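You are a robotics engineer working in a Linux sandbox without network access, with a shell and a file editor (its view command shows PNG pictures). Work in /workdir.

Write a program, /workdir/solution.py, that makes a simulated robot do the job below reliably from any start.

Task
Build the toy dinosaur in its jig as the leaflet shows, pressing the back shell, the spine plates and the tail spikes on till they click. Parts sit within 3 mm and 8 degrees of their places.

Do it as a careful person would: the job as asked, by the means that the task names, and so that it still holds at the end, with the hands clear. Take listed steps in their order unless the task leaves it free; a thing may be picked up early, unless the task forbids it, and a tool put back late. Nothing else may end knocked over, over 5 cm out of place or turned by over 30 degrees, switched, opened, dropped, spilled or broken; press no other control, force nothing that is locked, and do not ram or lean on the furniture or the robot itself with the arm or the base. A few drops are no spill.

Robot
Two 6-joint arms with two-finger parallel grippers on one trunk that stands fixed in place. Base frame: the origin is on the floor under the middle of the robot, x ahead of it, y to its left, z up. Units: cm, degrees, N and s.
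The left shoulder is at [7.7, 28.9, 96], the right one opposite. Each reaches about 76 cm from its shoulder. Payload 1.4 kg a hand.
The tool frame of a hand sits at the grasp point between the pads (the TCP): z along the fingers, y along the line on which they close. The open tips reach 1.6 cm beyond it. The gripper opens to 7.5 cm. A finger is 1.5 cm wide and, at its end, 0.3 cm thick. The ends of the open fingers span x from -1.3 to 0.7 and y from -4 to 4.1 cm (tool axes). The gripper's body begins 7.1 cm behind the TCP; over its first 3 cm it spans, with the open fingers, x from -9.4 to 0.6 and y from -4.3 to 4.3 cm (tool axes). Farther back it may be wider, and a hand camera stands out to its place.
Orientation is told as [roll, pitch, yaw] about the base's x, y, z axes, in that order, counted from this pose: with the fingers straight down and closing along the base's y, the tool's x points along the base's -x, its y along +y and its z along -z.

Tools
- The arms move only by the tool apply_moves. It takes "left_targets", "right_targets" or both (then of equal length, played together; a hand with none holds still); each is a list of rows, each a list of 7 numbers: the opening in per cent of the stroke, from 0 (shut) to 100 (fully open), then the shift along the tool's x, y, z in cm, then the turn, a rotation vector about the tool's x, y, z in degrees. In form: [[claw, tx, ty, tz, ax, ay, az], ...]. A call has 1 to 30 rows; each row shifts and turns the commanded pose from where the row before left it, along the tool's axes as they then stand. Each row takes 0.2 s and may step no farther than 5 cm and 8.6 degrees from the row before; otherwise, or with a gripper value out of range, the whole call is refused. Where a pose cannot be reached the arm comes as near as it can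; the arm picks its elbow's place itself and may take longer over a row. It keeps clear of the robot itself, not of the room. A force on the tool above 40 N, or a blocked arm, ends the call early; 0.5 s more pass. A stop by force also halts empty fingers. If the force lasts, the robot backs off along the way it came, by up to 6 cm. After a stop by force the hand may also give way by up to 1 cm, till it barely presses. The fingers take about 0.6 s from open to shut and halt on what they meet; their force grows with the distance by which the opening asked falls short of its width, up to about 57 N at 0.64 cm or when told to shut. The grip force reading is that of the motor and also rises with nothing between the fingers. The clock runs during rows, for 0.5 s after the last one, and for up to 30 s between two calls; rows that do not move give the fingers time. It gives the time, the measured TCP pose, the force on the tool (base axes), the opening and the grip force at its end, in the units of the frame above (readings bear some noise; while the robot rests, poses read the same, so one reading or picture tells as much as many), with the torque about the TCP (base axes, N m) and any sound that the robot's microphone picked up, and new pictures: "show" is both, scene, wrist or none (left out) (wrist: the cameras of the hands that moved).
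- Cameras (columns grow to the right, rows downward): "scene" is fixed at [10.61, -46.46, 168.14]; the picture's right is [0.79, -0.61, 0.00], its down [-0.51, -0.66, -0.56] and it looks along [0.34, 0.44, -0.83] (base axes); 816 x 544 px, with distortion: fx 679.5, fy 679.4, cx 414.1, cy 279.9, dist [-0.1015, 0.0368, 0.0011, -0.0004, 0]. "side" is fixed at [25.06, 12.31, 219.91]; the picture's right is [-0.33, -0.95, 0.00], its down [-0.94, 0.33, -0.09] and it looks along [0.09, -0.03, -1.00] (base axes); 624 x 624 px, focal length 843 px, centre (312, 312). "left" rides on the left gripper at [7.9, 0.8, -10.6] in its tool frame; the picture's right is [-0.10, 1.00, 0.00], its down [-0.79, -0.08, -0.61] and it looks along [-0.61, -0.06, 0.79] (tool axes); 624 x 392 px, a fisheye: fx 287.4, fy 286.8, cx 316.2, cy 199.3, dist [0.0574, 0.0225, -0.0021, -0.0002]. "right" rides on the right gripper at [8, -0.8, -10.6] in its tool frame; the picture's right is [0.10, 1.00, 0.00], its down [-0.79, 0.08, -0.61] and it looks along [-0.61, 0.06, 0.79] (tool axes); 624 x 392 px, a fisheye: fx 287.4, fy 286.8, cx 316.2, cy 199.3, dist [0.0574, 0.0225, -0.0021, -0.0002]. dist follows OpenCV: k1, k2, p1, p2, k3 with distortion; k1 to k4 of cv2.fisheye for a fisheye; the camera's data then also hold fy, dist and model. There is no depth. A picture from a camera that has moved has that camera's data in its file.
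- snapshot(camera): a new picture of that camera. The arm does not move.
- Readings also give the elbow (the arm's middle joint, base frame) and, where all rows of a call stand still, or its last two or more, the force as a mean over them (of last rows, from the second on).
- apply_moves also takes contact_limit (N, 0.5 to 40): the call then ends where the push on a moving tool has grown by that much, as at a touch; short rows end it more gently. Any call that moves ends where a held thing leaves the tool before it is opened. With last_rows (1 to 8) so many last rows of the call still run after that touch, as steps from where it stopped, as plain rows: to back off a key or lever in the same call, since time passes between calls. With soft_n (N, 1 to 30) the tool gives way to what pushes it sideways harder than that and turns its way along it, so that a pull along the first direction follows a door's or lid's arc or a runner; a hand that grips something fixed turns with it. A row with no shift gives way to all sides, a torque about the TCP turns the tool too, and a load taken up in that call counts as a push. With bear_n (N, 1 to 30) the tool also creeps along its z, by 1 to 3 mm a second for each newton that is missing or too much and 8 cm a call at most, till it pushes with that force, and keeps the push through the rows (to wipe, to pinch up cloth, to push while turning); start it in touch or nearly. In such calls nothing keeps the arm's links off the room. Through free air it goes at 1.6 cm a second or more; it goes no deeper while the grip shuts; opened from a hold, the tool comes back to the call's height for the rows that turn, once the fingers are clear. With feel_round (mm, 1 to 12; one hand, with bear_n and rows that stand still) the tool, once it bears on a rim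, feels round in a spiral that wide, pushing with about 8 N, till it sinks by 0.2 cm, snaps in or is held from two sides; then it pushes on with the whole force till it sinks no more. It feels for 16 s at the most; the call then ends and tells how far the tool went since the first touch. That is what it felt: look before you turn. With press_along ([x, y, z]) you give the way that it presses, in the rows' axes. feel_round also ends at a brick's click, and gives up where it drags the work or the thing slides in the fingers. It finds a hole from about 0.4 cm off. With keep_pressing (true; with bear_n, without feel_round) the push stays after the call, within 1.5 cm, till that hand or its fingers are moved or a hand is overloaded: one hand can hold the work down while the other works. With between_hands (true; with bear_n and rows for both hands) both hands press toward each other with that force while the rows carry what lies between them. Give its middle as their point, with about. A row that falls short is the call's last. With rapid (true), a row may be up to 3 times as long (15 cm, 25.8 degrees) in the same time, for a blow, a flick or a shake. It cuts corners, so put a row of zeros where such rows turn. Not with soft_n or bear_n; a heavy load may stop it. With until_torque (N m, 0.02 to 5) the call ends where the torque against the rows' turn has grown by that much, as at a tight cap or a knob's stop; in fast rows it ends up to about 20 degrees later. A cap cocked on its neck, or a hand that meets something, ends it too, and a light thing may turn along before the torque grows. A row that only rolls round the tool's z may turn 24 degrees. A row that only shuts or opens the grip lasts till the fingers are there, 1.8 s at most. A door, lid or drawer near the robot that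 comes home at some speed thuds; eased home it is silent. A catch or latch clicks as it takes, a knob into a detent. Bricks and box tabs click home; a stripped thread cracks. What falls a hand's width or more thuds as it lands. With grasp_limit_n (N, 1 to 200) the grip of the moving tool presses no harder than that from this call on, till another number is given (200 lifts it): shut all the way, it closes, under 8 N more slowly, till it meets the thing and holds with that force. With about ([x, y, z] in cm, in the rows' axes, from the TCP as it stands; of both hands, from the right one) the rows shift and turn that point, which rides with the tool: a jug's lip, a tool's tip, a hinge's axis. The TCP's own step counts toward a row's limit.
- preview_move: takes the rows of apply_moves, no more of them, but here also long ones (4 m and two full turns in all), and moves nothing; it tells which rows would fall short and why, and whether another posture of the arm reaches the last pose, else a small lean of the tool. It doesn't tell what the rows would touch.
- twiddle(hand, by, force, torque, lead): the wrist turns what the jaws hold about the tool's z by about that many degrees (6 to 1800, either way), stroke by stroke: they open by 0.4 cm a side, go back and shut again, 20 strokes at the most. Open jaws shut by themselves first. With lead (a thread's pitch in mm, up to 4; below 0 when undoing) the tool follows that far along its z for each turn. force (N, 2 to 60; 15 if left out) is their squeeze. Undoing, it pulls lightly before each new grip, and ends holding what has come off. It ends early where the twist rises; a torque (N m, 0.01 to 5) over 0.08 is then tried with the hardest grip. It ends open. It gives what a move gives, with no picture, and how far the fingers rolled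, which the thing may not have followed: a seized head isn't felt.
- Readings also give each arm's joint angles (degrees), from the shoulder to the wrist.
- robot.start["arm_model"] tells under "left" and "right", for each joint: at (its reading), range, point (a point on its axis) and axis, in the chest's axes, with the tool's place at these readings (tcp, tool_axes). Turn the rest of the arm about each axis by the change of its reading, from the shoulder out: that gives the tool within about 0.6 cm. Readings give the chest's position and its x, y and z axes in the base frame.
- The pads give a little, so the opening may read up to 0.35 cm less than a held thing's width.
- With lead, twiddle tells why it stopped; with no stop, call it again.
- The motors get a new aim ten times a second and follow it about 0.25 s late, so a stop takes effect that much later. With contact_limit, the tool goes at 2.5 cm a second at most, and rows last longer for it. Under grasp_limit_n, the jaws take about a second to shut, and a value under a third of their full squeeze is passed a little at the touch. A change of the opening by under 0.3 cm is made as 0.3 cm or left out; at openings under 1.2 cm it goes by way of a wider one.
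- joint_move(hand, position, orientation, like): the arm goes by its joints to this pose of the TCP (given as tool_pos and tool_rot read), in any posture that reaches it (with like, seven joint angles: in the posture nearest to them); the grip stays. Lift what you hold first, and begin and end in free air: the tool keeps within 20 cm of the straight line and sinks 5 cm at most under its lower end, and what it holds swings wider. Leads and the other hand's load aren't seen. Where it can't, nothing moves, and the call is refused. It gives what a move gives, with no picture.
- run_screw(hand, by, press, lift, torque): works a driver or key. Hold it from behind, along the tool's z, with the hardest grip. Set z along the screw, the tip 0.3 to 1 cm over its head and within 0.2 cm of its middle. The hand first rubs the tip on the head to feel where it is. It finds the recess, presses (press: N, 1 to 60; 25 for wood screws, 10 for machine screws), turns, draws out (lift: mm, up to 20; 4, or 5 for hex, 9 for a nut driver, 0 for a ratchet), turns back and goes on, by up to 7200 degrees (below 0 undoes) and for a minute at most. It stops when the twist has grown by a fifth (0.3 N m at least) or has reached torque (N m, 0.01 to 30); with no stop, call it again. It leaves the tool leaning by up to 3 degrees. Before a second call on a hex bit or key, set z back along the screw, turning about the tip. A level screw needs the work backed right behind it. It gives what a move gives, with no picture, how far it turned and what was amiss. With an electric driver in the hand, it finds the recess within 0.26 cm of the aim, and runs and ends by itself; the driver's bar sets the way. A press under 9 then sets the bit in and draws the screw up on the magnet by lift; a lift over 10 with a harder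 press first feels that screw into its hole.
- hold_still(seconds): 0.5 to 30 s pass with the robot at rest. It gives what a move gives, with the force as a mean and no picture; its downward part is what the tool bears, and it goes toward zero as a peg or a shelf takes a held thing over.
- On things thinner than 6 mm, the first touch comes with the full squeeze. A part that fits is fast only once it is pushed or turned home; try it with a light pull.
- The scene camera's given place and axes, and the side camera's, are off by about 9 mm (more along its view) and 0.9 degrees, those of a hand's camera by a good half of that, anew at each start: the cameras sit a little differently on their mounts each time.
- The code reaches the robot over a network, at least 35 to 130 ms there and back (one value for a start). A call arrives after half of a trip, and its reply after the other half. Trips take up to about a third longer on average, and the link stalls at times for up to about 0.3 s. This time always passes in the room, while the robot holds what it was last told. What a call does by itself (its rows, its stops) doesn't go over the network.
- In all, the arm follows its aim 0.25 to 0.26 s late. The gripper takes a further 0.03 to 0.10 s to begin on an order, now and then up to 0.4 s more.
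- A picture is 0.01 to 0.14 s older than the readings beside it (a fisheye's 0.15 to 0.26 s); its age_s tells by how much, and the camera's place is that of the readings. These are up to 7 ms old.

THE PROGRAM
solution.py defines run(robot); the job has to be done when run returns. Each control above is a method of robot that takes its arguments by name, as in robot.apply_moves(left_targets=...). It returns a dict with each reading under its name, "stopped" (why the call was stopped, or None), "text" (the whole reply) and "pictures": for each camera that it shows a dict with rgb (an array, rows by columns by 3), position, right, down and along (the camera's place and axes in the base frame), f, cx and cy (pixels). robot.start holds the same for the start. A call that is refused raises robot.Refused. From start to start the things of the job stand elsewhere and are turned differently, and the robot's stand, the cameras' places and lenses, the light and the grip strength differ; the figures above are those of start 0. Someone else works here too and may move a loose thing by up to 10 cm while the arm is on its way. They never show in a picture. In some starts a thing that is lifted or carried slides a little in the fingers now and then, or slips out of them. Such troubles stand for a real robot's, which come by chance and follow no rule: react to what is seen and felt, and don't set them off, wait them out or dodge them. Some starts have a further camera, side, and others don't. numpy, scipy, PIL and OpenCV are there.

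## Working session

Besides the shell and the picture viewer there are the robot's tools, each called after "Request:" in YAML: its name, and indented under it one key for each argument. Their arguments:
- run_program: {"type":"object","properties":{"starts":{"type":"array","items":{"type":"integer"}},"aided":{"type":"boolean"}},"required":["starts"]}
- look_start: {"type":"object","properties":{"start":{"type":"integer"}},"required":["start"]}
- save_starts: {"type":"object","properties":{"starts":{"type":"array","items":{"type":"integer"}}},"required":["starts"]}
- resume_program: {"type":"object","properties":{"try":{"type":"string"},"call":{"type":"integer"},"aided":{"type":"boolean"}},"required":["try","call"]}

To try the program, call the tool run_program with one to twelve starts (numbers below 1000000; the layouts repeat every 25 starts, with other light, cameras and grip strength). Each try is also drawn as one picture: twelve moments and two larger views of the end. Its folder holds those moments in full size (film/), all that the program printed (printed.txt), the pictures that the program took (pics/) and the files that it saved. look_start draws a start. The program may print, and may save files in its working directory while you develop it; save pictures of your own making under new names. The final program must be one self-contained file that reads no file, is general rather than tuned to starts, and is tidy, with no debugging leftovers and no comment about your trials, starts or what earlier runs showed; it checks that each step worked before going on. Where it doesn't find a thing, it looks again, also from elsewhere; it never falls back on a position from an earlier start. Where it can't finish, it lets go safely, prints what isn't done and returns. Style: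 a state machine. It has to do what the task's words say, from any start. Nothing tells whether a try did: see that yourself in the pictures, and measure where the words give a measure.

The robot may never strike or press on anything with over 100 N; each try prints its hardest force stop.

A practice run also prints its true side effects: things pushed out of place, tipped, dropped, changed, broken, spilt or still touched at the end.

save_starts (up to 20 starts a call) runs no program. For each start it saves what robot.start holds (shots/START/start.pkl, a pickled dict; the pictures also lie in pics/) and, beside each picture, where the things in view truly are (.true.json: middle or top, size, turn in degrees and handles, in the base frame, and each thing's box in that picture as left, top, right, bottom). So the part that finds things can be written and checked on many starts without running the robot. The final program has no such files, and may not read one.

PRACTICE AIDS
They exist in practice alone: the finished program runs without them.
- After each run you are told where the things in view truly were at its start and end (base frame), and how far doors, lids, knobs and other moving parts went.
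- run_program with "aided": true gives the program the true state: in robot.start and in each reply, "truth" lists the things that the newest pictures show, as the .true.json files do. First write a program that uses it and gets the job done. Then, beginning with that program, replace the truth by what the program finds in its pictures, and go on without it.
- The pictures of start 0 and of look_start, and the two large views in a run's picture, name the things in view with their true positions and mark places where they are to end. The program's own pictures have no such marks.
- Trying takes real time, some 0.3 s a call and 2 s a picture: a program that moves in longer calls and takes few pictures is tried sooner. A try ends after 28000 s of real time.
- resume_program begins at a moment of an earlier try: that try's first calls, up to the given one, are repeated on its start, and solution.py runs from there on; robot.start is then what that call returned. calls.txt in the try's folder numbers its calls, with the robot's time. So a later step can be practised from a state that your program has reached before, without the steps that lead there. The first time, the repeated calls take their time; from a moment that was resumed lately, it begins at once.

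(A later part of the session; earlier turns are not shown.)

```bash
cd /workdir && wc src/*.py
```

```text
   197    891   7921 src/a_geometry.py
    50    299   2423 src/b0_paints.py
   228   1636  11408 src/b1_models.py
    52    412   2794 src/b2_leaflet.py
   266   1630  13639 src/c_fitting.py
    88    568   4700 src/d_kinematics.py
   240   1313  11859 src/e_arm.py
   149   1049   8317 src/f_routes.py
   192   1192  10368 src/g_scene.py
   132    916   7866 src/h_finding.py
   260   1954  14982 src/i_planning.py
   294   1505  14069 src/j_skills.py
   178    800   8140 src/k_builder.py
  2326  14165 118486 total
```

```bash
cd /workdir && cat src/j_skills.py src/k_builder.py
```

```text
# ---------------------------------------------------------------- skills

FEELERS = [0 * X, 0 * X, 0 * X, 0.12 * X, -0.12 * X, 0.1 * Y, 0 * X, -0.1 * Y]
PRESSES = (6, 12, 16, 20, 24, 28, 32)
ALWAYS = False  # dev
GIVE = 0.55  # how far the command may run ahead of a tool that is not held up


class Mishap(Exception):
    """Something did not go as planned."""


class Stuck(Mishap):
    """A part can't be placed the way it is held."""


class Hand:
    """The things that one arm does with parts, each checked by eye or by feel."""

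    def __init__(self, arm, scene):
        self.arm, self.scene = arm, scene
        self.grip_width = self.glimpse = None
        self.lead = np.zeros(3)
        self.trace = []  # dev

    def check(self, arrived):
        arm, part = self.arm, self.arm.held
        if part is not None and arm.width < min(0.5 * self.grip_width, self.grip_width - 0.15):
            arm.held = None
            self.scene.forget(part)
            raise Mishap(f"the {part.name} slipped out")
        if not arrived:
            raise Mishap(arm.reply["stopped"] or "the arm found no way")

    def travel(self, angles):
        self.check(travel(self.arm, angles, self.scene))

    def slide(self, goal, stride=1.2):
        """Goes straight to a pose in short steps, each of which corrects the last."""
        start, self.lead = self.arm.pose, np.zeros(3)
        count = int(length(twist_between(start, goal)[:3]) / stride) + 1
        for k in range(count):
            self.check(self.arm.step(blend(start, goal, (k + 1) / count)))

    def settle(self, goal, across, upward=0.15, point=(0, 0, 0), tries=6):
        """Steps to the goal till a point of the tool lies this near to where it should."""
        for _ in range(tries):
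            miss = twist_between(self.arm.pose, goal, point)
            if length(miss[:2]) < across and abs(miss[2]) < upward and length(miss[3:]) < 1:
                return
            self.check(self.arm.step(goal))

    def creep(self, shift, fix, point):
        """Takes a small step, and notes how far the command has run ahead of the tool."""
        before = self.arm.pose
        self.check(self.arm.creep(np.r_[shift, 0, 0, 0], fix, point))
        self.lead += shift + fix[:3] - twist_between(before, self.arm.pose, point)[:3]
        self.lead[2] = min(self.lead[2], 0)

    def lower(self, goal, across, point=np.zeros(3), way=Z):
        """Creeps down till a point of the tool is level with its goal. Returns whether nothing stopped it."""
        for _ in range(25):
            miss = twist_between(self.arm.pose, goal, point)
            height = -miss[:3] @ way
            self.trace.append('%.0f,%.0f,%.0f' % tuple(-100 * miss[:3]))  # dev
            if height < 0.04:
                return True
            if -self.lead[2] > 2 * GIVE or length(self.lead[:2]) > 2 * GIVE:
                break
            fix = np.r_[miss[:3] + height * way, 0, 0, miss[5]]
            drop = 0.03 if height < 0.3 and length(fix[:3]) > across else np.clip(0.5 * height, 0.07, 0.5)
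            self.creep(-drop * way, 0.6 * fix, point)
        return False

    def bear_down(self, point, stride=0.15):
        """Creeps straight down till the tool rests lightly on something."""
        limit = np.clip(0.4 - self.lead[2], GIVE, 2.3 * GIVE)
        for _ in range(15):
            if -self.lead[2] < limit:
                self.creep(-stride * Z, np.zeros(6), point)

    def rise(self, height):
        self.slide(shifted(self.arm.pose, way_up(self.arm.pose) * height), 1.5)

    def study(self, part):
        view = self.scene.look(self.arm, part)
        if part.quality < 0.4:
            self.scene.forget(part)
            Search(self.scene, [view]).run()
            raise Mishap(f"the {part.name} is not where it should be")
        return view

    def fit_load(self, views, grasp, spread, reaches):
        """The held part's pose in the tool's frame as the views show it, and how well they bear it out."""
        arm, tool = self.arm, self.arm.pose
        part = Part(arm.held.name, tool @ grasp)
        part.prior = (part.pose, stiffness([spread, 0.04, spread], [1, 15 * spread, 1], tool[:3, :3]))
        bodies = self.scene.bodies(arm.held) + gripper(tool, arm.width)
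        quality = support(fit([(view, part) for view in views], [part], bodies, reaches, 200))
        return inverse(tool) @ part.pose, quality

    def load_has_slid(self, view):
        """Whether the hand's own camera sees the held part elsewhere than before. It can't tell just where."""
        glimpse, quality = self.fit_load([view], self.glimpse, 0.2, (12, 6, 3))
        slip = twist_between(self.glimpse, glimpse, self.arm.held.shape.centre)
        note('  held %.2f' % quality, show(slip), 'w', self.arm.width)  # dev
        return length(slip[:3]) > 0.1 or length(slip[3:]) > 4 or quality < 0.25

    def examine_load(self):
        """Has the other hand look from the side at how the part sits in the fingers."""
        arm, other, centre = self.arm, self.arm.partner, self.arm.held.shape.centre
        if not any(travel(other, posture, self.scene) for posture in side_viewpoints(other, self.scene)[:12]):
            note('  NO SIDE VIEW')  # dev
            return
        views = [self.scene.look(other), self.scene.look(arm)]
        self.check(travel(other, parking(other, self.scene), self.scene))
        down = -way_up(arm.pose) @ arm.pose[:3, :3]
        starts = [twisted(arm.grasp, np.r_[drop * down, turn * Y], carry(arm.grasp, centre))
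                  for drop in (0, 0.5) for turn in (0, -15, 15)]
        fits = [self.fit_load(views, start, 0.5, (12, 6, 3)) for start in starts]
        grasp = max(fits, key=lambda pair: pair[1] - 0.003 * length(twist_between(arm.grasp, pair[0])[3:]))[0]
        grasp, quality = self.fit_load(views, grasp, 0.5, (4, 3))
        slip = twist_between(arm.grasp, grasp, ENTRIES[arm.held.name].key)
        note('  EXAMINE', len(views), '%.2f' % quality, show(slip), np.round([q for _, q in fits], 2))  # dev
        slid = length(slip[:3]) > 0.12 or length(slip[3:]) > 4
        if quality > 0.35:
            arm.grasp = blend(arm.grasp, grasp, 1 if slid else 0.4)
        self.glimpse = self.fit_load(views[-1:], arm.grasp, 0.2, (6, 3))[0]
        if quality > 0.35 and (length(slip[:3]) > 0.3 or length(slip[3:]) > 6):
            raise Mishap(f"the {arm.held.name} has slid in the fingers")

    @property
    def hold(self):
        """The grasp that the hand really has."""
        return Grasp(inverse(self.arm.grasp), self.grip_width + 0.1, rough=self.glimpse is None)

    def take(self, part, grasp):
        """Picks a part up."""
        def above(height):
            tool = part.pose @ grasp.frame
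            return shifted(tool, way_up(tool) * height)

        arm, hover = self.arm, hover_height(part, part.pose, grasp, part.site)
        near = max(sunk_depth(part, part.pose, above(0)), 0.8) + 0.5
        arm.grip(grasp.opening)
        self.travel(arm.calibration.solve(above(hover))[0])
        if self.scene.review(self.study(part), part):
            raise Mishap("something has been moved")
        self.slide(above(near), 2.0)
        self.settle(above(near), 0.2, 0.3)
        self.trace = []  # dev
        self.lower(above(0.5), 0.3, way=way_up(arm.pose))
        self.study(part)
        self.lower(above(0), 0.08, way=way_up(arm.pose))
        note('  lower', *self.trace)  # dev
        note('  at grasp', show(twist_between(above(0), arm.pose)))  # dev
        arm.grip(0, grasp_limit_n=12 if grasp.rough else 200)
        note('  width', arm.width, 'of', grasp.width, 'force', arm.reply[arm.side + '_grasp_force'])  # dev
        if not max(0.15, grasp.width - (2.0 if grasp.rough else 0.6)) < arm.width < grasp.width + 0.5:
            self.scene.forget(part)
            raise Mishap(f"the fingers missed the {part.name}")
        view = self.scene.look(arm, part)
        part.move_to(part.pose)
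        arm.held, arm.grasp, self.grip_width = part, inverse(arm.pose) @ part.pose, arm.width
        self.glimpse = None if grasp.rough else self.fit_load([view], arm.grasp, 0.2, (6, 3))[0]
        note('  grasp', show(twist_between(inverse(grasp.frame), arm.grasp, part.shape.centre)), '' if grasp.rough else 'glimpse ' + show(twist_between(arm.grasp, self.glimpse, part.shape.centre)))  # dev
        self.rise(1.0)
        self.rise(hover - 1.0)

    def relax(self):
        """Stops pushing, and stays where it is."""
        self.check(self.arm.go([self.arm.angles], 0))

    def let_go(self, frame, site):
        arm, part, grasp = self.arm, self.arm.held, self.hold
        self.relax()
        arm.held = None
        part.move_to(frame, site)
        arm.grip(grasp.opening)
        self.rise(0.6)
        self.rise(hover_height(part, frame, grasp, site) - 0.6)

    def set_down(self, frame):
        """Puts the held part on the mat."""
        def above(height):
            return shifted(frame, Z * height) @ inverse(arm.grasp)

        arm, part, rough = self.arm, self.arm.held, self.hold.rough
        self.travel(arm.calibration.solve(above(hover_height(part, frame, self.hold, None)))[0])
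        view = self.scene.look(arm)
        if self.scene.review(view, part):
            raise Mishap("something has been moved")
        if not rough and self.load_has_slid(view):
            self.examine_load()
        self.slide(above(1.0), 1.5)
        self.lower(above(0), 0.3)
        note('  down', show(twist_between(above(0), arm.pose)))  # dev
        self.let_go(frame, None)
        part.lies_flat = True
        if rough or mismatch(part.name, frame, self.scene.nearest_rest(part))[1] > 5:
            self.scene.forget(part)
        else:
            self.study(part)

    def enter(self, site, offset, doubtful):
        """One try at lowering the held part into a site. Returns whether it went in."""
        def above(height, aside=0.0):
            return site.pose @ pose(offset + [aside, 0, height]) @ inverse(arm.grasp)

        def height():
            return twist_between(site.pose, arm.pose @ arm.grasp, entry.key)[2]

        arm, entry = self.arm, ENTRIES[self.arm.held.name]
        hosts = [] if site.host is None else [site.host.part]
        self.travel(arm.calibration.solve(above(hover_height(arm.held, site.pose, self.hold, site), entry.aside))[0])
        if self.load_has_slid(self.scene.look(arm, *hosts)) or doubtful:
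            self.examine_load()
        self.slide(above(entry.gates[0] + 1.3, entry.aside), 1.5)
        key = carry(arm.grasp, entry.key)
        self.settle(above(entry.gates[0] + 1.0), 0.15, 0.3, key)
        self.trace = []  # dev
        self.lower(above(entry.gates[0] + 0.4), 0.3, key)
        self.scene.look(arm, *hosts)
        self.trace.append('|')  # dev
        if all(self.lower(above(gate), 0.05, key) for gate in entry.gates):
            self.bear_down(key)
        self.trace.append('> %.0f' % (100 * height()))  # dev
        if entry.gates[-1] - 0.2 < height() < entry.gates[0] + 0.2:
            self.wiggle(key)
        note('  enter', *self.trace, show(twist_between(site.pose, arm.pose @ arm.grasp, entry.key)), self.lead)  # dev
        return height() < min(entry.gates[-1] - 0.2, 0.4)

    def wiggle(self, point):
        """Circles with the wrist while resting on a rim, then follows down if the part has dropped."""
        turns = [0.25 * rotation(Z * angle) @ X for angle in range(0, 450, 60)]
        before = self.arm.pose
        self.check(self.arm.follow([self.arm.command + self.arm.fixing(np.r_[shift, 0, 0, 0], point) for shift in (*turns, 0 * X)]))
        self.lead -= twist_between(before, self.arm.pose, point)[:3]
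        self.bear_down(point)

    def insert(self, site, twin):
        """Lowers the held part into a site, presses it home if it is small and belongs there, and lets go."""
        arm, part = self.arm, self.arm.held
        arm.grasp, self.glimpse = arm.grasp @ inverse(twin), self.glimpse @ inverse(twin)
        arm.sounds.clear()
        for count, offset in enumerate(FEELERS):
            doubtful = count % 4 == (0 if part.name == "spike" else 2)
            doubtful |= count == 0 and ALWAYS  # dev
            if self.enter(site, offset, doubtful):
                break
            self.relax()
            self.rise(1.5)
        else:
            raise Stuck(f"the {part.name} does not go in")
        home = site.kind == part.name
        if home and site.snaps:
            home = part.name != "back" and self.press(carry(arm.grasp, ENTRIES[part.name].key))
        self.let_go(site.pose, site)
        site.done = home
        self.study(part)

    def press(self, point):
        """Presses down harder and harder till something snaps home, and eases off. Returns whether it holds."""
        arm, resting, start = self.arm, self.arm.command, self.arm.angles
        before = arm.pose  # dev
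        for force in PRESSES:
            self.check(arm.follow([resting + arm.pushing(-Z * force, point)] * 2))
            if arm.sounds[-1:] == ["snap"]:
                break
        note('  press', force, show(twist_between(before, arm.pose, point)), arm.reply[arm.side + '_wrist_force'], arm.sounds)  # dev
        for share in (0.65, 0.35, 0.12, 0):
            self.check(arm.follow([resting + arm.angles - start + arm.pushing(-Z * force * share, point)]))
        return arm.sounds[-1:] == ["snap"]

    def press_on(self, part, poke):
        """Presses a part home with the tips of the shut fingers."""
        def above(height):
            return shifted(part.pose @ poke.frame, Z * height)

        arm = self.arm
        arm.grip(0, grasp_limit_n=200)
        arm.sounds.clear()
        self.travel(arm.calibration.solve(above(HOVER))[0])
        self.study(part)
        self.slide(above(1.2))
        point = carry(inverse(poke.frame), Z * part.shape.bounds[1, 2])
        self.lower(above(0.2), 0.1, point)
        self.bear_down(point)
        part.site.done = self.press(point)
        self.relax()
        self.rise(HOVER)
        self.study(part)


# ---------------------------------------------------------------- the state machine

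ROUND_ABOUT = [0 * X, -8 * X, 8 * Y, 8 * X, -8 * Y]
SURVEY_SPOTS = [(-8, 12), (14, 12), (14, 36), (-8, 36), (-8, -12), (14, -12), (14, -36), (-8, -36)]
FAR_SPOTS = [(24, 24), (24, -24), (0, 46), (0, -52), (22, 44), (22, -48)]
MOST_SETBACKS = 8


class Builder:
    """Each state is a method that does its share and returns the next state."""

    def __init__(self, robot):
        self.robot, self.scene = robot, Scene()
        jig = rough_jig_position([robot.start["pictures"][side] for side in ("left", "right")], self.scene.bench)
        self.arms = [Arm(robot, side, pose(-jig)) for side in ("left", "right")]
        self.arms[0].partner, self.arms[1].partner = self.arms[::-1]
        self.hands = {arm: Hand(arm, self.scene) for arm in self.arms}
        self.views, self.move, self.target = [], None, None
        self.mishap, self.setbacks, self.may_press = None, 0, True

    def run(self, state):
        while state is not None:
            checkpoint(self, state)  # dev
            try:
                state = state()
            except (Mishap, self.robot.Refused) as mishap:
                note('MISHAP', mishap)  # dev
                self.mishap, self.setbacks = mishap, self.setbacks + 1
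                state = self.recover if self.setbacks < MOST_SETBACKS + 5 else self.report

    def park(self, arm):
        posture = parking(arm, self.scene)
        if np.abs(arm.angles - posture).max() > 5:
            self.hands[arm].travel(posture)

    def look_at(self, point, distance):
        """A picture of a point, by the hand that gets the better one; or None."""
        options = [(cost + length(point - carry(arm.calibration.base, arm.chain.points[0])) / 10, k, angles)
                   for k, arm in enumerate(self.arms) for cost, angles in viewpoints(arm, point, distance, self.scene)[:1]]
        if not options:
            return None
        _, k, angles = min(options)
        arm = self.arms[k]
        self.park(arm.partner)
        arm.grip(STROKE)
        self.hands[arm].travel(angles)
        return self.scene.look(arm)

    def prepare(self):
        for arm in self.arms:
            arm.balance = neutral_balance(self.robot.start["pictures"][arm.side]["rgb"])
            arm.resync()
            arm.calibrate_mount()
            arm.grip(STROKE)
            self.scene.balance_colours(arm, self.scene.look(arm))
            self.views.append(self.scene.look(arm))
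        return self.survey

    def survey(self):
        for spot in SURVEY_SPOTS:
            self.views.append(self.look_at(np.r_[spot, 0], 29))
        self.views = [view for view in self.views if view is not None]
        frame = leaflet_pose(self.views)
        if frame is not None:
            self.scene.leaflet.pose, self.scene.leaflet.shape = frame, make_leaflet((0.6, 0.6, 0))
        Search(self.scene, self.views).run()
        self.views = []
        note('missing', self.scene.missing())  # dev
        return self.search

    def search(self):
        """Looks for what is missing: round where it was last seen, then everywhere."""
        spots, views = [spot + offset for spot in self.scene.last_seen for offset in ROUND_ABOUT], []
        for spot in spots + [np.r_[spot, 0] for spot in SURVEY_SPOTS + FAR_SPOTS]:
            if not self.scene.missing():
                break
            view = self.look_at(spot, 24)
            if view is not None:
                self.scene.review(view)
                views.append(view)
                found = Search(self.scene, views[-4:]).run() if len(views) > 1 else []
                note('found', [(p.name, p.centre.round(1), round(p.score, 2)) for p in found], 'missing', self.scene.missing())  # dev
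        self.scene.last_seen = []
        return self.choose

    def choose(self):
        """Picks the next site to fill, and plans how."""
        sites = next((todo for step in self.scene.steps if (todo := [site for site in step if not site.done])), None)
        if sites is None:
            return self.finish
        if self.target not in sites:
            self.target, self.setbacks = sites[0], 0
        if self.setbacks > MOST_SETBACKS:
            return self.finish
        if self.scene.last_seen:
            return self.search
        seated = self.target.part
        if seated is not None and seated.name == self.target.kind and self.may_press:
            return self.press_home
        parts = [part for part in self.scene.parts if part.name == self.target.kind and not part.fixed]
        if not parts:
            self.scene.last_seen.append(self.target.pose[:3, 3])
            raise Mishap(f"no {self.target.kind} is to be seen")
        self.move = next_move(self.scene, self.arms, parts if seated is None else [seated], self.target)
        note('PLAN', self.target.name, self.move.arm.side, 'cost %.1f' % self.move.cost, 'from', self.move.part.centre.round(1), 'to', self.move.site and self.move.site.name, self.move.pose[:3, 3].round(1), 'rough' * self.move.grasp.rough, self.move.grasp.frame[:3].T.round(2).tolist()[1:])  # dev
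        if not np.isfinite(self.move.cost):
            self.scene.forget(self.move.part)
            raise Mishap(f"no {self.target.kind} is within reach")
        self.setbacks += self.move.site is not self.target
        return self.fetch

    def fetch(self):
        move = self.move
        self.park(move.arm.partner)
        self.hands[move.arm].take(move.part, move.grasp)
        return self.deliver

    def deliver(self):
        move, self.may_press = self.move, True
        self.park(move.arm.partner)
        if move.site is None:
            self.hands[move.arm].set_down(move.pose)
        else:
            self.hands[move.arm].insert(move.site, move.pose)
        return self.choose

    def press_home(self):
        """Presses the part that sits loose in the target with the fingertips."""
        part, self.may_press = self.target.part, False
        planner = Planner(self.scene, self.arms, part, pokes_of(part.name))
        move = planner.move(planner.costs(part.pose), None, part.pose)
        if np.isfinite(move.cost):
            self.park(move.arm.partner)
            self.hands[move.arm].press_on(part, move.grasp)
        if not self.target.done:
            raise Mishap(f"the {part.name} does not snap")
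        return self.choose

    def recover(self):
        """Gets the hands clear after a mishap."""
        for arm, hand in self.hands.items():
            if arm.held is None and arm.opening == 0:
                arm.grip(max(arm.width + 1, 1.5))
            if arm.pose[2, 3] < 15:
                hand.relax()
                hand.rise(3)
                arm.resync()
        return self.replan if any(arm.held for arm in self.arms) else self.choose

    def replan(self):
        """Finds where the held part can go with the grasp that the hand has now."""
        arm = next(arm for arm in self.arms if arm.held is not None)
        hold, part = self.hands[arm].hold, arm.held
        planner = Planner(self.scene, self.arms, part, [hold, *grasps_of(part.name)])
        start = np.full((2, len(planner.grasps)), np.inf)
        start[self.arms.index(arm), 0] = 0
        self.move = planner.plan(self.target, start, planner.ends(self.target), not isinstance(self.mishap, Stuck))
        if hold.rough or not np.isfinite(self.move.cost) or self.setbacks > MOST_SETBACKS:
            mover, start = planner.mover(start)
            self.move = mover.tumble(start)
        note('REPLAN', 'cost %.1f' % self.move.cost, 'to', self.move.site and self.move.site.name, self.move.pose[:3, 3].round(1))  # dev
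        return self.deliver if np.isfinite(self.move.cost) else self.finish

    def finish(self):
        for arm in self.arms:
            self.park(arm)
        return self.report

    def report(self):
        todo = [site.name for step in self.scene.steps for site in step if not site.done]
        print("Not done: " + ", ".join(todo) if todo else "The dinosaur is built.")


def run(robot):
    builder = Builder(robot)
    builder.run(builder.prepare)
```

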